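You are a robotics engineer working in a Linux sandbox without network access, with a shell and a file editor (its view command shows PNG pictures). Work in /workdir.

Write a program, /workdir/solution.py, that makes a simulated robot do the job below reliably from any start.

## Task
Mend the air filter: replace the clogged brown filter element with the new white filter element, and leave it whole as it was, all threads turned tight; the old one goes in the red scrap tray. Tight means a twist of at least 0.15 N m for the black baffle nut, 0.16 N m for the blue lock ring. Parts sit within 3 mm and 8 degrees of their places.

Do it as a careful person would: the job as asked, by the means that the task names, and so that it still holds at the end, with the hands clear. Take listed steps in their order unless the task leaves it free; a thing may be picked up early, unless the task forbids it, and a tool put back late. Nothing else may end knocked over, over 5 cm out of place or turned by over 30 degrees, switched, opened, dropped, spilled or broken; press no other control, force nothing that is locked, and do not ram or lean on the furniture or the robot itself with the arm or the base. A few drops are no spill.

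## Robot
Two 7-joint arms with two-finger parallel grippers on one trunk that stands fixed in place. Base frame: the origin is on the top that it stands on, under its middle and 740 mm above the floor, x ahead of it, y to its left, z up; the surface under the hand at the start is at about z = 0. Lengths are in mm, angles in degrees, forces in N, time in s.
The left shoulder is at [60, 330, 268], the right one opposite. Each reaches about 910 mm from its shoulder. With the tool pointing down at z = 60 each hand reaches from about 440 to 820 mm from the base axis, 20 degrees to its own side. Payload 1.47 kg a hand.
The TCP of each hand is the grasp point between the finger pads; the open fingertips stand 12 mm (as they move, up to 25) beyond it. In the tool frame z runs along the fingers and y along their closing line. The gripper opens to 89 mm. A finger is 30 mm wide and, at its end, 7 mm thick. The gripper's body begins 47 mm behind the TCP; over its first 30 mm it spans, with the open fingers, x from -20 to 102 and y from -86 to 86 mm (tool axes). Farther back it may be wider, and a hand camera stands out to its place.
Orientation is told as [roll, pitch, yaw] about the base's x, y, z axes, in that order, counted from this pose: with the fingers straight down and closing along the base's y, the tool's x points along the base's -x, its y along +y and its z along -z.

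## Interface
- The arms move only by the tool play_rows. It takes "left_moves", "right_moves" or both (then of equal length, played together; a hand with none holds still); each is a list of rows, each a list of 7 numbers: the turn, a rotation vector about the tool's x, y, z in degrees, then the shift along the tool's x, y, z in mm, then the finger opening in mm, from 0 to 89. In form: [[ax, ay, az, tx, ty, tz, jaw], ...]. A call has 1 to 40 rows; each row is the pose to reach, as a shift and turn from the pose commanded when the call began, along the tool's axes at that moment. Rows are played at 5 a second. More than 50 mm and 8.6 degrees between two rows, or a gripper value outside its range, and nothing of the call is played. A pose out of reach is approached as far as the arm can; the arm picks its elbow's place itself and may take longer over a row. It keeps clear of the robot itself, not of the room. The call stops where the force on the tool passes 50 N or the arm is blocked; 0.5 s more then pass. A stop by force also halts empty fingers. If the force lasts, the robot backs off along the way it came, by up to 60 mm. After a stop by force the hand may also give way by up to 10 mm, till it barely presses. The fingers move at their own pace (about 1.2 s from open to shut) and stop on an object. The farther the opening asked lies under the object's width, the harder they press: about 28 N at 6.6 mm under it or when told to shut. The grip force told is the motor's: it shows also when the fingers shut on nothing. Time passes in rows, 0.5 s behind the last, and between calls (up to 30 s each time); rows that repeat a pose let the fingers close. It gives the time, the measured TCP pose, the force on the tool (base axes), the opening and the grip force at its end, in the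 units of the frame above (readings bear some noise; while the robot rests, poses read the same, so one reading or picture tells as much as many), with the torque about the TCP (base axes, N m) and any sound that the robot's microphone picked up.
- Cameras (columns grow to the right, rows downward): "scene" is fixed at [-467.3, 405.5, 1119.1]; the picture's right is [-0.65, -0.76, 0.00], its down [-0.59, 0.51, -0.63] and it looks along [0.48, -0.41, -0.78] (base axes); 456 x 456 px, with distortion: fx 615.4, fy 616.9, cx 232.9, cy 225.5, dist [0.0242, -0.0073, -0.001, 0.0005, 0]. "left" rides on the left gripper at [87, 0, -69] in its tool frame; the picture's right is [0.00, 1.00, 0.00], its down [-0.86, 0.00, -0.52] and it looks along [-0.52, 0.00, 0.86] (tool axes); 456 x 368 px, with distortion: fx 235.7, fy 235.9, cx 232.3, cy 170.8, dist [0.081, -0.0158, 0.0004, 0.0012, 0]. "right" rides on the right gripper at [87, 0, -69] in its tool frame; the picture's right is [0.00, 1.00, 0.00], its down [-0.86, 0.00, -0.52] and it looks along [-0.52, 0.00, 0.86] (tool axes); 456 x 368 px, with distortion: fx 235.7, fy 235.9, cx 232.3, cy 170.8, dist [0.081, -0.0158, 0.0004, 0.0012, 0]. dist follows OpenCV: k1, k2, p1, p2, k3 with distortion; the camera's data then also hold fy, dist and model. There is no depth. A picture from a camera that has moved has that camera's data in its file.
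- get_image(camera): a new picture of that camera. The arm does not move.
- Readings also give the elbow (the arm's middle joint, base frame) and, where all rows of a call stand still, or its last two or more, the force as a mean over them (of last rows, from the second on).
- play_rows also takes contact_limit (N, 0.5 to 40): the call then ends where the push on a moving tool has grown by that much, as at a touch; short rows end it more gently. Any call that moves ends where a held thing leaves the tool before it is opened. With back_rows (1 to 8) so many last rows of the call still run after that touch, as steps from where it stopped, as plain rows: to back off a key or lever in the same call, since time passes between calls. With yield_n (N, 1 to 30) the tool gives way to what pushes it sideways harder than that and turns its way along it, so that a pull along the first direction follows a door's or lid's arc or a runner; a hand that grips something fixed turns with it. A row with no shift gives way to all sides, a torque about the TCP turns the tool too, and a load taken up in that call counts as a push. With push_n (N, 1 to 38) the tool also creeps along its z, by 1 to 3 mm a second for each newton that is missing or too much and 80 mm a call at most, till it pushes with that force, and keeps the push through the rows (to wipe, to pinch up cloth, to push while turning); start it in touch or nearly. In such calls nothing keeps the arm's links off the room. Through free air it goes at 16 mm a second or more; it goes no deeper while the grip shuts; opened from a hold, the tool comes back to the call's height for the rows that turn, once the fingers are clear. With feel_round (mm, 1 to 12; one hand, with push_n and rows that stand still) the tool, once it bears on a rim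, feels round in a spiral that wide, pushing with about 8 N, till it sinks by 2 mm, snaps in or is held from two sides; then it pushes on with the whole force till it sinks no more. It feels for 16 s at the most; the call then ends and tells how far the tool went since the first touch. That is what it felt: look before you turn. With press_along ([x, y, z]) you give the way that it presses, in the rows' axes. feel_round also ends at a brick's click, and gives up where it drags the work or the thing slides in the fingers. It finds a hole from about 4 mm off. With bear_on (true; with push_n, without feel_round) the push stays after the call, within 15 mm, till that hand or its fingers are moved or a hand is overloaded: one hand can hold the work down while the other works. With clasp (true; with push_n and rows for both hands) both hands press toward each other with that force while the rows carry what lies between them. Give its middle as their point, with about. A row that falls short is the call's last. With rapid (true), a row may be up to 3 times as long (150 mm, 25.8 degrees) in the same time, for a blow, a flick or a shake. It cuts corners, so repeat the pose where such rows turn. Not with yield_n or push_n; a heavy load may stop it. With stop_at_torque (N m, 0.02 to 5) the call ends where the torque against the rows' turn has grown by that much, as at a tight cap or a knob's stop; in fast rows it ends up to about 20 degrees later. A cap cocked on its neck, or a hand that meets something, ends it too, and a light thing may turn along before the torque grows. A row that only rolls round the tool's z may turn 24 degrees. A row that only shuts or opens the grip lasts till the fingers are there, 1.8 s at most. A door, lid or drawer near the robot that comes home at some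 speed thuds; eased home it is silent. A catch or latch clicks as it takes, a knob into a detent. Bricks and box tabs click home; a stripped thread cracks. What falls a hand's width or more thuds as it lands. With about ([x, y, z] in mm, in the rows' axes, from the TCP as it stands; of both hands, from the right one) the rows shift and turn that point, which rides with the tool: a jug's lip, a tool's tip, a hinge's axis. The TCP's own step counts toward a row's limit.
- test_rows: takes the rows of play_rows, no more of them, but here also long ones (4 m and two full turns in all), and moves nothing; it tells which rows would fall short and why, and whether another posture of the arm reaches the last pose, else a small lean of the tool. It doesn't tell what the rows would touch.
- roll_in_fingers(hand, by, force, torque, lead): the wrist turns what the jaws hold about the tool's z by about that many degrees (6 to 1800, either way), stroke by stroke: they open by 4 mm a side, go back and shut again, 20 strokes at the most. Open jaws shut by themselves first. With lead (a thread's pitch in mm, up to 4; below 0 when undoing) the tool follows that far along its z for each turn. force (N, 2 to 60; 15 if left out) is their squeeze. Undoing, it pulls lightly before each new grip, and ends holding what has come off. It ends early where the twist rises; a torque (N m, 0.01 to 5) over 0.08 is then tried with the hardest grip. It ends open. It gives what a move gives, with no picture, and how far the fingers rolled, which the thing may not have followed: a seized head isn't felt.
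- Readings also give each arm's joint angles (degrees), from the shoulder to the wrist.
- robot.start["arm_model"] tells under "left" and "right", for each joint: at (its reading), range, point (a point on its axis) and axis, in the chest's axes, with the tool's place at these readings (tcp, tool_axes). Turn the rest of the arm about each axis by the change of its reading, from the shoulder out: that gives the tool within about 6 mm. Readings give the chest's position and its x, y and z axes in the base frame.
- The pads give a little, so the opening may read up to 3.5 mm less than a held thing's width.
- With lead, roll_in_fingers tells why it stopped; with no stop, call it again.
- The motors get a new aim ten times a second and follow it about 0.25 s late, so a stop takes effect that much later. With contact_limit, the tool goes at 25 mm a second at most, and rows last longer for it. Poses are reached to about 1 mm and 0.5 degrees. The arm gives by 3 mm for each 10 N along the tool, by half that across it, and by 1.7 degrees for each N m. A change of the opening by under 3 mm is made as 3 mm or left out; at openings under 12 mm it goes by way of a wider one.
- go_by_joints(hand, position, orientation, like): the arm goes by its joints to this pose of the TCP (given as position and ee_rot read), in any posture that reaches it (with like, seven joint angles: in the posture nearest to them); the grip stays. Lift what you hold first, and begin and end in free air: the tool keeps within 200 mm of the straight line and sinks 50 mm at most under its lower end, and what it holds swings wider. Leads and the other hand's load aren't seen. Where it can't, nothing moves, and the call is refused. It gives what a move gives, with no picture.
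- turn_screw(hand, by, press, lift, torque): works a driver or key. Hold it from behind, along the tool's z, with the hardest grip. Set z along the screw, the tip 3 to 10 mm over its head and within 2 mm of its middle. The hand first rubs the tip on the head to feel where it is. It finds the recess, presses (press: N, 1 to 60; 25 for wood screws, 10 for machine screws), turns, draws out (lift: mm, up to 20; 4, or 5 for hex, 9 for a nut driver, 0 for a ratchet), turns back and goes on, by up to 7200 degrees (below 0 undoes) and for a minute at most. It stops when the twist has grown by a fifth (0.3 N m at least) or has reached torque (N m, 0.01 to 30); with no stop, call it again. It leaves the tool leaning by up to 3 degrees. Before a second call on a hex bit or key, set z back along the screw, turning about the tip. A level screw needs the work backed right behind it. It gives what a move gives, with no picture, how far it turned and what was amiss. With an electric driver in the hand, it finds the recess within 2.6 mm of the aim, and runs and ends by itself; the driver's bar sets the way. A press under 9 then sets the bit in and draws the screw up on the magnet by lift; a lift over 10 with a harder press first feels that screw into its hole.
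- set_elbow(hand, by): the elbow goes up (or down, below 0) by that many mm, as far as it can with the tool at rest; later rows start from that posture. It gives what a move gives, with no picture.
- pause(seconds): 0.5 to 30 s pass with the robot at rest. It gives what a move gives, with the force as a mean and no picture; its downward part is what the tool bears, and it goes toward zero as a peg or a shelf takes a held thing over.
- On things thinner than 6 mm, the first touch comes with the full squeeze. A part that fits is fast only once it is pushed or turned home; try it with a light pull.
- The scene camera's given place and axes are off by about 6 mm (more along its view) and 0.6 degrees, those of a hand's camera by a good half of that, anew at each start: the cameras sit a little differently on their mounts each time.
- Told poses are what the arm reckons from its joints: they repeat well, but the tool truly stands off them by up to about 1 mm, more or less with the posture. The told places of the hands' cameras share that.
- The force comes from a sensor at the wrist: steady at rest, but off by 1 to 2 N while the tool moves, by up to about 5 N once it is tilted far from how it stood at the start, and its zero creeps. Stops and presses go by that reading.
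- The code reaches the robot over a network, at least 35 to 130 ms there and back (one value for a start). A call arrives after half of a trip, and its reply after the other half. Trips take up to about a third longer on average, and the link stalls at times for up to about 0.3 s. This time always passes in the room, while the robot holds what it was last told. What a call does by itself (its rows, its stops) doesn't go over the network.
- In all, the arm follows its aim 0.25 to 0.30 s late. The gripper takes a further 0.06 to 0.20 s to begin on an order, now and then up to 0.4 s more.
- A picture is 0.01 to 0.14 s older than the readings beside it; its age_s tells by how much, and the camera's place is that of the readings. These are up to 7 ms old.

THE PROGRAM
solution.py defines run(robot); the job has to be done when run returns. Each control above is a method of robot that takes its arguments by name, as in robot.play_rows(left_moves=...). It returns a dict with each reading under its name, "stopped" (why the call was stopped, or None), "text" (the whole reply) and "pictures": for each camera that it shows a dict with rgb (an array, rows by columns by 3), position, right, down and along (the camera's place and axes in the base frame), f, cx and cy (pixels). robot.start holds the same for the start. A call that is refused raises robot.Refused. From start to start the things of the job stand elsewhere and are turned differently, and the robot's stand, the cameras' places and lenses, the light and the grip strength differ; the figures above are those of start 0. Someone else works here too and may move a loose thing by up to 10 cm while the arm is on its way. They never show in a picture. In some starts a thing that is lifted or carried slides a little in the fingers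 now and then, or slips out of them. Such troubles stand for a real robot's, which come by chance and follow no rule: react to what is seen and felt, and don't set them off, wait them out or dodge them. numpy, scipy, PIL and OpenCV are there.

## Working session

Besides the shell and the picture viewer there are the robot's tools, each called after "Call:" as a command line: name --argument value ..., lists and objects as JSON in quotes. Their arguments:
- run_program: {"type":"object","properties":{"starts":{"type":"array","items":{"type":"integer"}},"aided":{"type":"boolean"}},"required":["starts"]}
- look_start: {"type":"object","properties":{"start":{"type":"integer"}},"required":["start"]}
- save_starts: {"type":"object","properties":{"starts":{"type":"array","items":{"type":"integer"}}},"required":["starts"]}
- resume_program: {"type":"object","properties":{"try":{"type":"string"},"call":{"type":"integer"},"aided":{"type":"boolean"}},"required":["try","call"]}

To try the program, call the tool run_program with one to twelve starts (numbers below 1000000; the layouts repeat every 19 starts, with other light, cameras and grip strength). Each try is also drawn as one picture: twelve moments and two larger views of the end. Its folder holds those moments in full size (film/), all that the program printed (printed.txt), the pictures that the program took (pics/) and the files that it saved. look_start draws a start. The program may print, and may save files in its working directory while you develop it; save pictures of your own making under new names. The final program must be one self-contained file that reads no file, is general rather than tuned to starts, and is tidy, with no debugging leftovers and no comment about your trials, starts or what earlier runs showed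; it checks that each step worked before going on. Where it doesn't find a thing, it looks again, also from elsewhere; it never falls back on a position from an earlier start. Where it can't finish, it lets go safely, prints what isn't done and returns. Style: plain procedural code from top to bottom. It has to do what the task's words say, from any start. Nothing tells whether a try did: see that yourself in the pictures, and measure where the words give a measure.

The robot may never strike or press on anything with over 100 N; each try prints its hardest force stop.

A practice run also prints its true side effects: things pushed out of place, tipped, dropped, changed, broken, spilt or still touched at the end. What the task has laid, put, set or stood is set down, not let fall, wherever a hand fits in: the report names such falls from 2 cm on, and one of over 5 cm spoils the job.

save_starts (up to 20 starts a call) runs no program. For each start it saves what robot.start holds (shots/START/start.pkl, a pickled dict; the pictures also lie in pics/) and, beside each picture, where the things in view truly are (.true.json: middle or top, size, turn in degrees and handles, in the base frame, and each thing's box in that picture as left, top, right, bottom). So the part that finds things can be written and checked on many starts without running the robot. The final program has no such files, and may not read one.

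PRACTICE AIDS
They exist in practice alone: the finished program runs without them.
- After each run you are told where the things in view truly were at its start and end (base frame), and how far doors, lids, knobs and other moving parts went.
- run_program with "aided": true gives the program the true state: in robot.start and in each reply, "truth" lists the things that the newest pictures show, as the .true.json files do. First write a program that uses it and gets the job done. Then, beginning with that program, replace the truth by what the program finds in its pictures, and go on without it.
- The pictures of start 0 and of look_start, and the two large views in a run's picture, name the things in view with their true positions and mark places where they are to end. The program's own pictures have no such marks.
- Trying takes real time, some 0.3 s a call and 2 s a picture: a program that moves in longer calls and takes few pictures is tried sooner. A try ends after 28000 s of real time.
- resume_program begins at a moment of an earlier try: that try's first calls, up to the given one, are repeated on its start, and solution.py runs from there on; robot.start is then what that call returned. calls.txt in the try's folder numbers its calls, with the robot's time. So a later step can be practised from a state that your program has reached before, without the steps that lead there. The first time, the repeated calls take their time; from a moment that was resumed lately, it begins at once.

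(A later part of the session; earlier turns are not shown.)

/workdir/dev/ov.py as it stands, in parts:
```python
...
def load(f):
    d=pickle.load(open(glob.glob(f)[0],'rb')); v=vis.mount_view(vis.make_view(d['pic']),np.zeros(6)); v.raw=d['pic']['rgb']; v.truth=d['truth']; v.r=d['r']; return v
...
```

```bash
cd /workdir; ls; ls dev; cat dev/lib3.py; cat dev/vis.py
```

```text
dev
pics
runs
shots
solution.py
start0
summ.py
crop.py
e1.py
e10.py
e11.py
e12.py
e13.py
e14.py
e15.py
e16.py
e17.py
e18.py
e2.py
e3.py
e4.py
e5.py
e6.py
e7.py
e8.py
e9.py
lib0.py
lib1.py
lib2.py
lib3.py
mont.py
ov.py
t1.py
t2.py
t3.py
t4.py
t5.py
t6.py
vis.py
import numpy as np, cv2, pickle
from types import SimpleNamespace
from scipy.spatial.transform import Rotation as Rot
np.set_printoptions(precision=2,suppress=True,linewidth=200)
FLIP=np.diag([-1.,1.,-1.]); UP=np.array([0,0,1.])
J=SimpleNamespace(n=0)
def axes(yaw,pitch=0.,roll=0.): return Rot.from_euler('xyz',[roll,pitch,yaw],degrees=True).as_matrix()@FLIP
def meas(h='left'):
    roll,pitch,yaw=J.r[h+'_ee_rot']; return np.array(J.r[h+'_position'],float),axes(yaw,pitch,roll)
def sync():
    J.p,J.R=meas(); _,J.pitch,yaw=J.r['left_ee_rot']; J.yaw+=(yaw-J.yaw+180)%360-180
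def show(tag):
    r=J.r; print(tag,'t',r['time_s'],'p',r['left_position'],r['left_ee_rot'],'F',r['left_contact_force'],'T',r['left_torque'],'w',r['left_gripper_width'],r['left_grasp_force'],str(r.get('stopped') or '')[:110],extra())
def extra():
    return ' / '.join(l for l in J.r['text'].split('\n') if not l.startswith(('left_','right_','time_s','chest','left joints','right joints','stopped in row','head pan')))
def rows_of(poses,jaw,p0,R0):
    return [[*map(float,Rot.from_matrix(R0.T@R).as_rotvec(degrees=True)),*map(float,R0.T@(p-p0)),float(jaw)] for p,R in poses]
def follow(way,jaw=None,**kw):
    J.jaw=J.jaw if jaw is None else jaw
    for i in range(0,len(way),40):
        part=way[i:i+40]; poses=[(p,axes(y,t)) for p,y,t in part]
        J.r=J.robot.play_rows(left_moves=rows_of(poses,J.jaw,J.p,J.R),**kw)
        (J.p,J.R),(_,J.yaw,J.pitch)=poses[-1],part[-1]
        if J.r['stopped'] or 'out of reach' in J.r['text'] or 'push_n' in kw or 'yield_n' in kw:
            if not kw: show('!!')
            sync(); return bool(not J.r['stopped'] and 'out of reach' not in J.r['text'])
        if extra(): show('..')
    return True
def move(p=None,yaw=None,pitch=None,jaw=None,step=35,turn=8,**kw):
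    p=J.p if p is None else np.array(p,float); yaw=J.yaw if yaw is None else yaw; pitch=J.pitch if pitch is None else pitch
    n=int(max(1,np.ceil(np.linalg.norm(p-J.p)/step),np.ceil(np.hypot(yaw-J.yaw,pitch-J.pitch)/turn)))
    return follow([(J.p+(p-J.p)*k/n,J.yaw+(yaw-J.yaw)*k/n,J.pitch+(pitch-J.pitch)*k/n) for k in range(1,n+1)],jaw,**kw)
def grip(jaw): return move(jaw=jaw)
def pause(s=.5): J.r=J.robot.pause(seconds=s)
def snap(name):
    r=J.robot.get_image(camera='left'); pic=r['pictures']['left']; J.truth=r.get('truth'); J.n+=1
    pickle.dump({'pic':pic,'r':{k:v for k,v in J.r.items() if k!='pictures'},'truth':r.get('truth')},open(f'{J.n:03d}_{name}.pkl','wb'))
    return pic
def truth(name,lst=None):
    for t in (lst or J.truth):
        if name in t['name']: return t
def tell(*names):
    for name in names:
        t=truth(name); print('   TRUTH',name,t and [t.get(k) for k in ('centre','yaw','tilt','foot_top_z')])
def fk(st,h,q):
    m=st['arm_model'][h]; p=np.array(m['tcp']); R=np.array(m['tool_axes']).T
    for a,b,pt,ax in list(zip(q,m['at'],m['point'],m['axis']))[::-1]:
        Q=Rot.from_rotvec(np.array(ax)/np.linalg.norm(ax)*np.radians(a-b)).as_matrix(); p=pt+Q@(p-pt); R=Q@R
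    return p+st['chest position'],Rot.from_matrix(R@FLIP).as_euler('xyz',degrees=True)
def init(robot):
    J.robot=robot; J.r=robot.start; J.yaw=0; J.jaw=89; J.truth=robot.start.get('truth'); sync()
def park():
    p0,R0=meas('right'); p=np.array([330,-560,450.]); n=int(np.linalg.norm(p-p0)/40)+1
    J.r=J.robot.play_rows(right_moves=rows_of([(p0+(p-p0)*k/n,R0) for k in range(1,n+1)],89,p0,R0))
    q=[-150,15,45,110,0,50,90]; p,o=fk(J.robot.start,'right',q)
    J.r=J.robot.go_by_joints(hand='right',position=list(p),orientation=list(o),like=q); print('park',p,J.r['right_joint angles'])
def at(c,z): return np.array([c[0],c[1],z],float)
def ringpose(c,az,zt):
    u=np.array([np.cos(np.radians(az)),np.sin(np.radians(az)),0])
    return at(c,zt)-3*u-axes(az,30)[:,2]*21.2,az,30
def ringarc(c,a0,a1,z0,z1,jaw,turn=8,**kw):
    n=int(np.ceil(abs(a1-a0)/turn)); return follow([ringpose(c,a0+(a1-a0)*k/n,z0+(z1-z0)*k/n) for k in range(1,n+1)],jaw,**kw)
def aim(p):
    """free-air arrival with the tracked pose corrected by the reading"""
    p=np.array(p,float); move(p+[0,0,6]); e=[]
    for dz in (4,2,0):
        move(p+[0,0,dz]); e.append(meas()[0]-J.p)
    J.p=J.p+np.mean(e,0)
import cv2
import numpy as np
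from types import SimpleNamespace as Record
from scipy.ndimage import map_coordinates
from scipy.optimize import least_squares
from scipy.spatial.transform import Rotation

UP = np.array([0.0, 0.0, 1.0])

def unit(v):
    return v / (np.linalg.norm(v, axis=-1, keepdims=True) + 1e-9)

def make_view(picture):
    rgb = cv2.GaussianBlur(picture["rgb"].astype(np.float32), (0, 0), 0.8)
    level = cv2.GaussianBlur(rgb, (0, 0), 4) + 25
    mix = np.float32([[1 / 3, 1.2, -0.6], [1 / 3, 0, 1.2], [1 / 3, -1.2, -0.6]])
    slopes = [cv2.Sobel(rgb, cv2.CV_32F, dx, 1 - dx) / 8 / level @ mix for dx in (1, 0)]
    return Record(rgb=rgb, slopes=slopes,
        told_eye=np.array(picture["position"], float),
        told_axes=np.column_stack([picture[k] for k in ("right", "down", "along")]),
        matrix=np.array([[picture["f"], 0, picture["cx"]], [0, picture.get("fy", picture["f"]), picture["cy"]], [0, 0, 1]]),
        dist=np.array(picture.get("dist", np.zeros(5)), float))

def mount_view(view, mount):
    view.eye = view.told_eye + view.told_axes @ mount[:3]
    view.axes = view.told_axes @ Rotation.from_rotvec(mount[3:], degrees=True).as_matrix()
    return view

def project(view, points):
    local = (points - view.eye) @ view.axes
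    x, y = np.moveaxis(np.clip(local[..., :2] / np.maximum(local[..., 2:], 1), -1.3, 1.3), -1, 0)
    k1, k2, p1, p2, k3 = view.dist
    r2 = x * x + y * y
    gain = 1 + r2 * (k1 + r2 * (k2 + r2 * k3))
    bent = np.stack([x * gain + 2 * p1 * x * y + p2 * (r2 + 2 * x * x), y * gain + 2 * p2 * x * y + p1 * (r2 + 2 * y * y)], -1)
    return bent * np.diag(view.matrix)[:2] + view.matrix[:2, 2]

def back_project(view, pixels, height):
    flat = cv2.undistortPoints(np.reshape(pixels, (-1, 1, 2)).astype(float), view.matrix, view.dist)[:, 0]
    rays = np.column_stack([flat, np.ones(len(flat))]) @ view.axes.T
    return view.eye + rays * ((height - view.eye[2]) / np.minimum(rays[:, 2:], -0.05))

def sample(image, pixels):
    flat = pixels.reshape(-1, pixels.shape[-2], 2).astype(np.float32)
    return cv2.remap(image, flat, None, cv2.INTER_LINEAR, borderValue=0).reshape(pixels.shape[:-1] + image.shape[2:])

def edge_strength(view, pixels, normals):
    along_x, along_y = (sample(slope, pixels) for slope in view.slopes)
    nx, ny = normals[..., :1], normals[..., 1:]
    across = np.linalg.norm(along_x * nx + along_y * ny, axis=-1)
    along = np.linalg.norm(along_x * ny - along_y * nx, axis=-1)
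    return across, along

def outline(profile, foot, axis, eye):
    """Points and tangents of the edges that a turned part shows to the eye."""
    eye = eye - foot + [0.01, 0.02, 0.03]
    side = unit(eye - axis * (eye @ axis))
    frame = np.array([side, np.cross(axis, side), axis])
    eye = frame @ eye
    corners = np.array(profile, float)
    runs = np.roll(corners, -1, 0) - corners
    normals = unit(runs)[:, ::-1] * [1, -1]
    points, tangents = [], []
    for (r, z), run, normal, before in zip(corners, runs, normals, np.roll(normals, 1, 0)):
        turn = np.linspace(0, 2 * np.pi, int(12 + 2.4 * r), endpoint=False)
        cos, sin = np.cos(turn), np.sin(turn)
        facing = [n[0] * (eye[0] * cos - r) + n[1] * (eye[2] - z) > 0 for n in (normal, before)]
        keep = (facing[0] | facing[1] if normal @ before < 0.5 else facing[0] ^ facing[1]) & (r > 0)
        points.append(np.column_stack([r * cos, r * sin, z + 0 * cos])[keep])
        tangents.append(np.column_stack([-sin, cos, 0 * cos])[keep])
        cos = (r - normal[1] * (eye[2] - z) / max(normal[0], 1e-6)) / eye[0]
        if normal[0] > 0 and abs(cos) < 1:
            count = int(np.hypot(*run) / 2.5) + 1
            rs, zs = ([r, z] + run * (np.arange(count)[:, None] + 0.5) / count).T
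            for sin in np.sqrt(1 - cos * cos) * np.array([-1, 1]):
                points.append(np.column_stack([rs * cos, rs * sin, zs]))
                tangents.append(np.tile(unit(np.array([run[0] * cos, run[0] * sin, run[1]])), (count, 1)))
    points, tangents = np.vstack(points), np.vstack(tangents)
    section = cv2.fillPoly(np.zeros((700, 200), np.uint8), [np.int32(np.round(corners * 5 + [0, 100]))], 1)
    section = cv2.erode(section, np.ones((3, 3), np.uint8))
    rays = points + unit(eye - points) * np.arange(1.0, 90, 1.0)[:, None, None]
    hidden = sample(section, np.dstack([np.hypot(rays[..., 0], rays[..., 1]) * 5, rays[..., 2] * 5 + 100])).any(0)
    return points[~hidden] @ frame + foot, tangents[~hidden] @ frame

def image_normals(view, points, tangents):
    step = unit(project(view, points + 0.3 * tangents) - project(view, points))
    return step[:, ::-1] * [1, -1]

def edge_score(view, points, tangents, shifts):
    across, along = edge_strength(view, project(view, points + shifts[:, None]), image_normals(view, points, tangents))
    clean = np.maximum(across - along, 0)
    return (clean / (clean + 0.025)).mean(1)

def match_edges(view, points, tangents, reach):
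    pixels, normals = project(view, points), image_normals(view, points, tangents)
    steps = np.arange(-reach, reach + 0.01, 0.25)
    across, along = edge_strength(view, pixels + steps[:, None, None] * normals, normals)
    best = across.argmax(0)
    top = across.max(0)
    crest = np.maximum(across - 0.8 * top, 0)
    offset = (crest * steps[:, None]).sum(0) / (crest.sum(0) + 1e-9)
    clean = np.maximum(top - along[best, np.arange(len(best))], 0)
    weight = clean / (clean + 0.03) * (best > 0) * (best < len(steps) - 1)
    return pixels + offset[:, None] * normals, normals, weight

PAIR=[(25.5,0),(29,0),(29,16.3),(22.5,16.3),(22.5,66),(20.25,66),(20.25,8),(25.5,8)]
```

```bash
cd /workdir; cat dev/t1.py; echo ------; cat dev/t6.py; echo ------; cat dev/ov.py; echo -----; cat dev/mont.py; echo; cat dev/crop.py
```

```text
from ov import *
from vis import *
def grid(r,s):
    g=np.arange(-r,r+1e-6,s); return np.array([(x,y,0) for x in g for y in g])
def calibrate(views,c):
    matches=[]
    for v in views:
        pts,tan=outline(PAIR,c,UP,v.eye); sh=grid(12,1.); sc=edge_score(v,pts,tan,sh); s=sh[sc.argmax()]
        matches.append((pts-c,*match_edges(v,pts+s,tan,2.)))
    x=np.zeros(8)
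    for it in range(3):
        def res(x):
            out=[x[:3]/4*.5,x[3:6]/.4*.5]
            for v,(pts,target,n,w) in zip(views,matches):
                mount_view(v,x[:6]); out.append(((project(v,pts+c+[x[6],x[7],0])-target)*n).sum(1)*w)
            return np.concatenate(out)
        f=least_squares(res,x,loss='soft_l1',f_scale=.4); x=f.x; r=res(x)
        matches=[]; sc=[]
        for v in views:
            cc=c+[x[6],x[7],0]; pts,tan=outline(PAIR,cc,UP,v.eye); matches.append((pts-cc,*match_edges(v,pts,tan,1.75))); sc.append(edge_score(v,pts,tan,np.zeros((1,3)))[0])
    return x,r.std(),np.array(sc)
if __name__=='__main__':
    ims=[]; M={}
    for d in sorted(glob.glob('/workdir/runs/02[23]_start*')):
        views=[load(f) for f in sorted(glob.glob(d+'/*cal?.pkl'))]
        c=np.array(tr(views[0],'ring')['centre'][:2]+[53.])
        x,r,sc=calibrate(views,c); print(d[-7:],x,round(r,2),sc); M[d]=x
        if d[-2:] in ('19','25'): ims+=[overlay(v,outline(PAIR,c+[x[6],x[7],0],UP,v.eye)[0],sc=4,half=56) for v in (views[0],views[1],views[3],views[4])]
    sheet(ims,4); pickle.dump(M,open('/tmp/mounts.pkl','wb'))
------
from ov import *
from vis import *
M=pickle.load(open('/tmp/mounts.pkl','rb'))
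def bare_table(v):
    slope=np.linalg.norm(cv2.GaussianBlur(np.dstack(v.slopes),(0,0),1.0),axis=2)
    smooth=(slope<max(0.011,2.5*np.median(slope))).astype(np.uint8)
    k=cv2.getStructuringElement(cv2.MORPH_ELLIPSE,(9,9))
    n,lab,st,_=cv2.connectedComponentsWithStats(cv2.erode(smooth,k))
    return cv2.dilate((lab==1+st[1:,4].argmax()).astype(np.uint8),cv2.getStructuringElement(cv2.MORPH_ELLIPSE,(13,13)))
def tones(v):
    b=bare_table(v).astype(np.float32); w=cv2.GaussianBlur(b,(0,0),20)[...,None]
    ground=(cv2.GaussianBlur(v.rgb*b[...,None],(0,0),20)+.01*np.median(v.rgb[b>0],0))/(w+.01)
    t=np.log((v.rgb+10)/(ground+10)); return (t@np.array([[1/3,1,-.5],[1/3,0,1],[1/3,-1,-.5]])).astype(np.float32)
a=np.linspace(0,6.28,12,endpoint=False); C=np.column_stack([np.cos(a),np.sin(a),0*a])
out={k:[] for k in ('white','tray','ring','knob')}
for d in sorted(M):
    for f in ('survey0','survey1'):
        v=mount_view(load(d+f'/*{f}.pkl'),M[d][:6]); T=tones(v)
        for k,name,r,z in (('white','white',9.7,36),('tray','tray',30,4),('ring','ring',28,62),('knob','ring',1,137)):
            t=tr(v,name)
            if t:
                px=project(v,np.array(t['centre'][:2]+[z])+C*r)
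                if px.min()>3 and px[:,0].max()<452 and px[:,1].max()<205:
                    s=sample(T,px); out[k].append(s[s[:,1].argsort()[1]] if k=='ring' else np.median(s,0))
for k,o in out.items(): print(k,len(o),np.min(o,0),np.median(o,0),np.max(o,0))
for f,name,r,z,m in (('021*/*nutleft','nut',8,13,'3'),('008*/nutleft','nut',8,13,'0'),('021*/*oldhover','brown',9.7,88,'3'),('008*/oldleft','brown',9.7,40,'0'),('021*/*bowlleft','bowl',12,70,'3'),('006*/bowlleft','bowl',12,70,'0'),('021*/*bowlleft','bowl',3,82,'3')):
    v=mount_view(load('/workdir/runs/'+f+'.pkl'),M['/workdir/runs/024_start'+m][:6]); t=tr(v,name); s=sample(tones(v),project(v,np.array(t['centre'][:2]+[z])+C*r)); print(f,s.min(0),np.median(s,0),s.max(0))
------
import sys,pickle,glob,numpy as np,cv2
sys.path.insert(0,'/workdir/dev')
from PIL import Image
import vis
np.set_printoptions(precision=2,suppress=True,linewidth=200)
def load(f):
    d=pickle.load(open(glob.glob(f)[0],'rb')); v=vis.mount_view(vis.make_view(d['pic']),np.zeros(6)); v.raw=d['pic']['rgb']; v.truth=d['truth']; v.r=d['r']; return v
def tr(v,name):
    for t in v.truth:
        if name in t['name']: return t
def overlay(v,pts,sc=4,half=60,centre=None):
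    px=vis.project(v,pts); c=(px.mean(0) if centre is None else np.array(centre)).astype(int)
    im=Image.fromarray(v.raw).crop((c[0]-half,c[1]-half,c[0]+half,c[1]+half)).point(lambda x:int(255*(x/255)**0.7)).resize((2*half*sc,2*half*sc),Image.BICUBIC)
    a=np.array(im)
    for p in (px-c+half+.5)*sc-.5: cv2.circle(a,tuple(int(round(x)) for x in p),1,(255,0,0),-1)
    return a
def sheet(ims,cols,out='/tmp/m.png'):
    h=max(i.shape[0] for i in ims); w=max(i.shape[1] for i in ims); W=np.zeros((h*((len(ims)+cols-1)//cols),w*cols,3),np.uint8)
    for k,i in enumerate(ims): W[k//cols*h:k//cols*h+i.shape[0],k%cols*w:k%cols*w+i.shape[1]]=i
    Image.fromarray(W).save(out)
-----
import sys,pickle
from PIL import Image
out=sys.argv[1]; cols=int(sys.argv[2]); sc=float(sys.argv[3]); fs=sys.argv[4:]
ims=[Image.fromarray(pickle.load(open(f,'rb'))['pic']['rgb']) if f.endswith('pkl') else Image.open(f).convert('RGB') for f in fs]
ims=[i.resize((int(i.width*sc),int(i.height*sc)),Image.LANCZOS) for i in ims]
w=max(i.width for i in ims);h=max(i.height for i in ims)
W=Image.new('RGB',(w*cols,h*((len(ims)+cols-1)//cols)))
for k,i in enumerate(ims): W.paste(i,((k%cols)*w,(k//cols)*h))
W.save(out)

import sys,pickle
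from PIL import Image
# crop.py out cols scale w h  file:cx:cy ...
out=sys.argv[1]; cols=int(sys.argv[2]); sc=int(sys.argv[3]); w=int(sys.argv[4]); h=int(sys.argv[5]); ims=[]
for a in sys.argv[6:]:
    f,cx,cy=a.split(':'); cx=int(cx); cy=int(cy)
    i=Image.fromarray(pickle.load(open(f,'rb'))['pic']['rgb']) if f.endswith('pkl') else Image.open(f).convert('RGB')
    ims.append(i.crop((cx-w//2,cy-h//2,cx+w//2,cy+h//2)).point(lambda v:int(255*(v/255)**0.7)).resize((w*sc,h*sc),Image.BICUBIC))
W=Image.new('RGB',(w*sc*cols,h*sc*((len(ims)+cols-1)//cols)))
for k,i in enumerate(ims): W.paste(i,((k%cols)*w*sc,(k//cols)*h*sc))
W.save(out)
```

```bash
cd /workdir; for f in dev/e15.py dev/e16.py dev/e17.py dev/e18.py; do echo "#### $f"; cat $f; done; ls runs
```

```text
#### dev/e15.py
W=225
def lift(z):
    move(at(J.p,J.p[2]+12),step=4); move(at(J.p,z),step=15)
def trial(c,name,top,zs,zseat,offs):
    for off in offs:
        d=axes(W)[:,0]*off[0]+axes(W)[:,1]*off[1]
        aim(at(c,top)+d); move(at(c,zs)+d,step=2,contact_limit=3)
        if not J.r['stopped']: move(at(c,zseat-2)+d,step=3,contact_limit=4)
        show(f'{name} {off}'); snap('trial'); tell(name)
        move(at(J.p,top),step=5)
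def run(robot):
    init(robot); c=at(truth('ring')['centre'],0); park()
    move([300,0,max(J.p[2],330)],0,0); move([300,-130,380],0,30); snap('survey0'); move([330,130,380],0,30); snap('survey1')
    move(ringpose(c,0,170)[0],0,30,68); snap('ringover'); move(ringpose(c,-10,62)[0],-10,step=10); z=62
    for k in range(10):
        grip(50); ringarc(c,-10,70,z,z+.44,50); z=min(z+.44,66); grip(68)
        if k<9: ringarc(c,70,-10,z,z,68)
    snap('ringloose'); tell('ring','guard')
    move(at(J.p,190)); move(at(c,180),W,0,65); snap('guardhover'); aim(at(c,160)); move(at(c,112),step=10); grip(37); show('guard'); snap('guardgrip')
    lift(212); snap('guardup'); tell('ring','guard')
    trial(c,'guard',196,150,112,[(0,0),(1,0),(-1,0),(0,1),(1.5,0),(-1.5,0),(2,0),(0,0)])
    move(at(c,112),step=3,contact_limit=4); show('guard in'); grip(65); snap('in'); tell('ring','guard')
    move(at(c,180)); move(ringpose(c,70,170)[0],70,30,68); move(ringpose(c,70,66)[0],step=10); z=66
    for k in range(14):
        grip(50); ok=ringarc(c,70,-10,z,z-.44,50,turn=4,stop_at_torque=.3); show(f'stroke {k}'); z=max(z-.44,62); snap('screw'); tell('ring')
        if not ok: break
        grip(68); ringarc(c,-10,70,z,z,68)
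    pause(); show('held'); grip(68); snap('done'); tell('ring','guard'); move(at(J.p,200))
#### dev/e16.py
W=225
def lift(z):
    move(at(J.p,J.p[2]+12),step=4); move(at(J.p,z),step=15)
def run(robot):
    init(robot); c=at([190,-170],0); J.jaw=68
    move(ringpose(c,50,170)[0],50,30,68); move(ringpose(c,50,62)[0],step=10); grip(50); show('g')
    a=50
    for k in range(8):
        ringarc(c,a,a-1.5,62,62,50); a-=1.5; move(); show(f'a {a}'); 
        snap('x'); tell('ring')
    grip(68); ringarc(c,a,0,62,62,68); grip(50); a=0
    for k in range(14):
        ringarc(c,a,a+1.5,62,62,50); a+=1.5; move(); show(f'a {a}'); 
        snap('x'); tell('ring')
    move(J.p-[0,0,3],contact_limit=3,step=1); print(J.r['stopped'])
#### dev/e17.py
W=225
def lift(z):
    move(at(J.p,J.p[2]+12),step=4); move(at(J.p,z),step=15)
def trial(c,name,top,zs,zseat,offs):
    for off in offs:
        d=axes(W)[:,0]*off[0]+axes(W)[:,1]*off[1]
        aim(at(c,top)+d); move(at(c,zs)+d,step=3,contact_limit=3)
        if not J.r['stopped']: move(at(c,zseat-2)+d,step=1.5,contact_limit=3)
        J.r['stopped']=bool(J.r['stopped']); show(f'{name} {off}'); snap('trial'); tell(name)
        move(at(J.p,top),step=5)
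def put(s,z,jaw,name):
    move(at(s,J.p[2])); move(at(s,z+15),step=25); snap(name+'over'); move(at(s,z-4),step=2,contact_limit=4); show('put '+name); grip(jaw); move(at(J.p,J.p[2]+60),step=10); snap(name+'left'); tell(name)
def run(robot):
    init(robot); c=at([190,-170],0); J.yaw=225; sync(); J.jaw=37
    put([400,200],51,65,'guard')
    move(at(J.p,200)); move(at(c,180),jaw=58); snap('bowlhover'); aim(at(c,165)); move(at(c,115),step=10); grip(32); show('bowl'); snap('bowlgrip'); lift(180); snap('bowlup')
    trial(c,'bowl',175,130,115,[(0,0),(1,0),(-1,0),(1.5,0),(-1.5,0),(2,0),(0,2),(3,0)])
    move(at(J.p,185)); put([280,-10],63,58,'bowl')
    move(at(J.p,200)); move(at(c,160),jaw=46); snap('nuthover'); aim(at(c,150)); move(yaw=90,turn=20); move(at(c,114),step=10); z=114
    for k in range(13):
        grip(22); move(at(c,z+.5),270,turn=20); z=min(z+.5,120.4); 
        if k<12: grip(40); move(at(c,z),90,turn=20)
    show('nut'); move(yaw=W,turn=20) if 0 else None
    lift(150); move(yaw=W,turn=20); snap('nutup'); tell('nut')
    trial(c,'nut',135,126,120,[(0,0),(1,0),(-1,0),(1.5,0),(-1.5,0),(2,0),(0,2),(3,0)])
    move(at(J.p,160)); move([200,30,160]); put([200,30],26,46,'nut')
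    move(at(J.p,160)); move(at(c,150),jaw=40); snap('oldhover'); aim(at(c,140)); move(at(c,96),step=10); grip(19); show('old'); lift(155); snap('oldup')
    trial(c,'brown',145,108,96,[(0,0),(1,0),(-1,0),(1.5,0),(-1.5,0),(2,0),(0,2),(3,0)])
#### dev/e18.py
def run(robot):
    init(robot); c=at(truth('ring')['centre'],0); park()
    move(at(J.p,max(J.p[2],380))); move([300,-130,380],0,30); snap('survey0'); move([330,130,380],0,30); snap('survey1'); move([300,110,330],0,0); snap('survey2')
    move(at(c,230)+[40,0,0],0,30); snap('cal0')
    move(at(c,185)+[40,0,0],60,30); snap('cal1')
    move(at(c,230)+[40,40,0],100,0); snap('cal2')
    move(at(c,200)+[0,0,0],180,0); snap('cal3')
    move(at(c,170),225,0); snap('cal4')
    move(at(c,200),270,0); snap('cal5')
002_start0
003_start0
004_start0
005_start0
006_start0
007_start0
008_start0
009_start0
010_start0
011_start0
012_start0
013_start0
014_start4
014_start6
014_start8
014_start9
015_start8
016_start8
017_start8
018_start8
019_start3
020_start3
021_start3
022_start19
022_start20
022_start21
022_start22
022_start23
022_start24
022_start25
022_start26
022_start27
022_start28
023_start29
023_start30
023_start31
023_start32
023_start33
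023_start34
023_start35
023_start36
023_start37
024_start0
024_start3
```

```bash
cd /workdir; python3 dev/mont.py /tmp/m.png 4 1 runs/022_start19/*survey0.pkl runs/022_start19/*survey1.pkl runs/022_start19/*survey2.pkl runs/022_start19/*cal0.pkl runs/022_start24/*survey0.pkl runs/022_start24/*survey1.pkl runs/022_start24/*survey2.pkl runs/022_start24/*cal0.pkl runs/022_start26/*survey0.pkl runs/022_start26/*survey1.pkl runs/022_start26/*survey2.pkl runs/022_start26/*cal4.pkl; python3 - <<'E'
import pickle,glob
for d in sorted(glob.glob('/workdir/runs/02[23]_start*')):
    T={}
    for f in sorted(glob.glob(d+'/*.pkl')):
        for t in pickle.load(open(f,'rb'))['truth']: T[t['name']]=t
    print(d[-2:],int(d[-2:])%19,'filter',T['blue lock ring']['centre'][:2],'new',T['new white filter element']['centre'][:2],'tray',T['red scrap tray']['centre'][:2],T['red scrap tray']['yaw'],'leaf',T['leaflet']['centre'][:2],T['leaflet']['yaw'], 'scrap' in T and T['scrap']['centre'])
E
```

```text
Traceback (most recent call last):
  File "<stdin>", line 6, in <module>
KeyError: 'centre'
```

View /tmp/m.png

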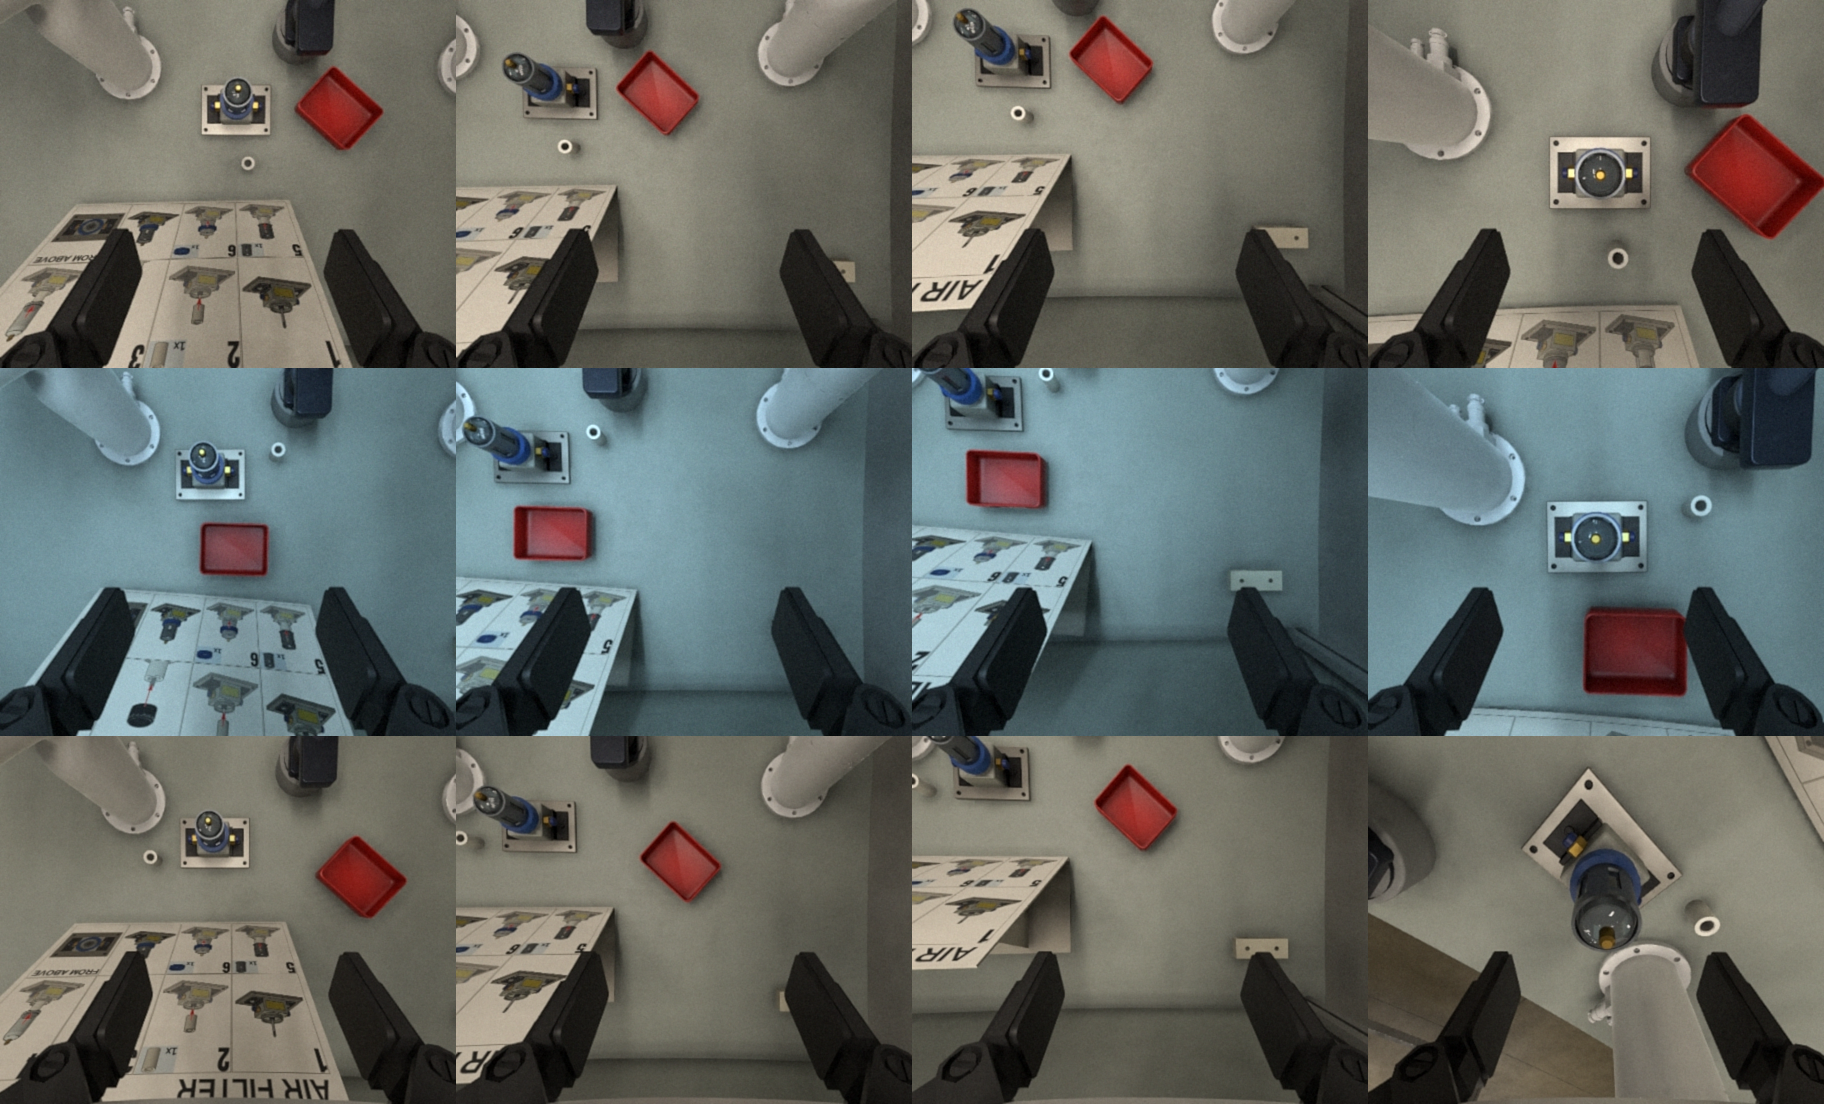

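View /workdir/start0/pics/000_scene.png

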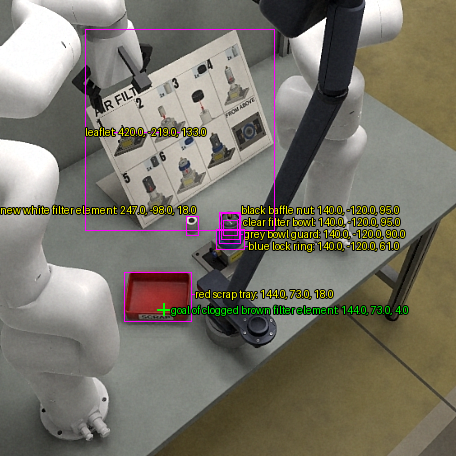

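```bash
cd /workdir; python3 - <<'E'
import pickle,glob
for d in sorted(glob.glob('/workdir/runs/02[23]_start*')):
    T={}
    for f in sorted(glob.glob(d+'/*.pkl')):
        for t in pickle.load(open(f,'rb'))['truth']: T[t['name']]=t
    g=lambda n:(T[n].get('centre') or T[n].get('middle') or T[n].get('top'))[:2]
    try: print(d[-2:],int(d[-2:])%19,'filter',g('blue lock ring'),'new',g('new white filter element'),'tray',g('red scrap tray'),T['red scrap tray'].get('yaw'),'leaf',g('leaflet'),T['leaflet'].get('yaw'))
    except Exception as e: print(d,e,T['red scrap tray'],T['leaflet']); break
print(T)
E
```

```text
19 0 filter [140.0, -120.0] new [247.0, -98.0] tray [144.0, 73.0] -132.0 leaf [420.0, -219.0] -89.0
20 1 filter [190.0, -170.0] new [121.0, -110.0] tray [305.0, 233.0] -92.0 leaf [429.0, -246.0] -75.0
21 2 filter [140.0, -120.0] new [274.0, 62.0] tray [386.0, 202.0] -121.0 leaf [406.0, -256.0] -75.0
22 3 filter [190.0, -170.0] new [117.0, -51.0] tray [279.0, 116.0] 158.0 leaf [474.0, -180.0] -89.0
23 4 filter [140.0, -120.0] new [228.0, -177.0] tray [419.0, 114.0] -69.0 leaf [411.0, -233.0] -103.0
24 5 filter [140.0, -170.0] new [102.0, -40.0] tray [288.0, -123.0] 88.0 leaf [479.0, -188.0] -95.0
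25 6 filter [190.0, -70.0] new [180.0, 49.0] tray [339.0, 263.0] -94.0 leaf [453.0, -180.0] -77.0
26 7 filter [140.0, -170.0] new [174.0, -289.0] tray [212.0, 109.0] -132.0 leaf [396.0, -236.0] -90.0
27 8 filter [140.0, -220.0] new [137.0, -54.0] tray [244.0, 218.0] -134.0 leaf [392.0, -267.0] -79.0
28 9 filter [190.0, -220.0] new [235.0, 55.0] tray [264.0, 210.0] -75.0 leaf [450.0, -301.0] -94.0
29 10 filter [190.0, -170.0] new [288.0, -147.0] tray [349.0, 218.0] -97.0 leaf [460.0, -203.0] -98.0
30 11 filter [190.0, -170.0] new [374.0, 116.0] tray [156.0, 73.0] 47.0 leaf [499.0, -178.0] -97.0
31 12 filter [190.0, -170.0] new [177.0, -54.0] tray [427.0, 127.0] -132.0 leaf [496.0, -306.0] -73.0
32 13 filter [190.0, -170.0] new [264.0, -67.0] tray [195.0, 94.0] -11.0 leaf [453.0, -212.0] -100.0
33 14 filter [140.0, -170.0] new [268.0, -11.0] tray [335.0, 234.0] -101.0 leaf [410.0, -290.0] -70.0
34 15 filter [190.0, -220.0] new [269.0, 12.0] tray [411.0, 148.0] -120.0 leaf [486.0, -172.0] -92.0
35 16 filter [190.0, -220.0] new [331.0, -57.0] tray [497.0, 78.0] -141.0 leaf [506.0, -260.0] -96.0
36 17 filter [140.0, -220.0] new [230.0, -298.0] tray [279.0, 141.0] -128.0 leaf [447.0, -198.0] -92.0
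37 18 filter [190.0, -170.0] new [239.0, -55.0] tray [434.0, 83.0] -71.0 leaf [497.0, -247.0] -98.0
{'new white filter element': {'name': 'new white filter element', 'centre': [239.0, -55.0, 18.0], 'size': [25.0, 24.0, 36.0], 'yaw': 147.0, 'tilt': 0, 'foot_top_z': [0.0, 36.0]}, 'clear filter bowl': {'name': 'clear filter bowl', 'centre': [190.0, -170.0, 95.0], 'size': [42.0, 42.0, 86.0], 'yaw': -90.0, 'tilt': 0, 'foot_top_z': [52.0, 138.0]}, 'grey bowl guard': {'name': 'grey bowl guard', 'centre': [190.0, -170.0, 90.0], 'size': [50.0, 49.0, 58.0], 'yaw': -90.0, 'tilt': 0, 'foot_top_z': [61.0, 119.0]}, 'black baffle nut': {'name': 'black baffle nut', 'centre': [190.0, -170.0, 95.0], 'size': [30.0, 30.0, 14.0], 'yaw': -90.0, 'tilt': 0, 'foot_top_z': [88.0, 102.0]}, 'blue lock ring': {'name': 'blue lock ring', 'centre': [190.0, -170.0, 61.0], 'size': [58.0, 58.0, 16.0], 'yaw': -90.0, 'tilt': 0, 'foot_top_z': [53.0, 69.0]}, 'scrap': {'name': 'scrap', 'top': [434.0, 83.0, 4.0], 'size': [124.0, 94.0], 'yaw': -71.0}, 'leaflet': {'name': 'leaflet', 'centre': [497.0, -247.0, 133.0], 'size': [420.0, 193.0, 265.0], 'yaw': -98.0, 'tilt': 0, 'foot_top_z': [0.0, 265.0]}, 'red scrap tray': {'name': 'red scrap tray', 'centre': [434.0, 83.0, 18.0], 'size': [130.0, 100.0, 35.0], 'yaw': -71.0, 'tilt': 0, 'foot_top_z': [0.0, 35.0]}, 'clogged brown filter element': {'name': 'clogged brown filter element', 'centre': [190.0, -170.0, 70.0], 'size': [25.0, 24.0, 36.0], 'yaw': -90.0, 'tilt': 0, 'foot_top_z': [52.0, 88.0]}, 'foam crash pad': {'name': 'foam crash pad', 'centre': [530.0, 350.0, 10.0], 'size': [96.0, 38.0, 20.0], 'yaw': -89.0, 'tilt': 0, 'foot_top_z': [0.0, 20.0]}}
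```

```bash
cd /workdir; ls runs/019_start3 runs/021_start3 | head -120 | tr '\n' ' '; python3 dev/mont.py /tmp/m.png 4 1 runs/019_start3/*ringover.pkl runs/019_start3/*guardhover.pkl runs/019_start3/*guardgrip.pkl runs/019_start3/*guardup.pkl runs/021_start3/*guardleft.pkl runs/021_start3/*bowlhover.pkl runs/021_start3/*bowlup.pkl runs/021_start3/*bowlleft.pkl runs/021_start3/*nuthover.pkl runs/021_start3/*nutup.pkl runs/021_start3/*nutleft.pkl runs/021_start3/*oldhover.pkl runs/021_start3/*oldup.pkl runs/021_start3/*bowlover.pkl runs/021_start3/*guardover.pkl runs/021_start3/*nutover.pkl
```

```text
runs/019_start3: 001_survey0.pkl 002_survey1.pkl 003_ringover.pkl 004_ringloose.pkl 005_guardhover.pkl 006_guardgrip.pkl 007_guardup.pkl 008_trial.pkl 009_trial.pkl 010_trial.pkl 011_trial.pkl 012_trial.pkl 013_trial.pkl 014_trial.pkl 015_trial.pkl 016_in.pkl 017_screw.pkl 018_screw.pkl 019_screw.pkl 020_screw.pkl 021_screw.pkl 022_screw.pkl 023_screw.pkl 024_screw.pkl 025_screw.pkl 026_done.pkl calls.txt film film.png pics printed.txt solution.py  runs/021_start3: 001_guardover.pkl 002_guardleft.pkl 003_bowlhover.pkl 004_bowlgrip.pkl 005_bowlup.pkl 006_trial.pkl 007_trial.pkl 008_trial.pkl 009_trial.pkl 010_trial.pkl 011_trial.pkl 012_trial.pkl 013_trial.pkl 014_bowlover.pkl 015_bowlleft.pkl 016_nuthover.pkl 017_nutup.pkl 018_trial.pkl 019_trial.pkl 020_trial.pkl 021_trial.pkl 022_trial.pkl 023_trial.pkl 024_trial.pkl 025_trial.pkl 026_nutover.pkl 027_nutleft.pkl 028_oldhover.pkl 029_oldup.pkl 030_trial.pkl 031_trial.pkl 032_trial.pkl 033_trial.pkl 034_trial.pkl 035_trial.pkl 036_trial.pkl 037_trial.pkl calls.txt film film.png pics printed.txt solution.py 
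```

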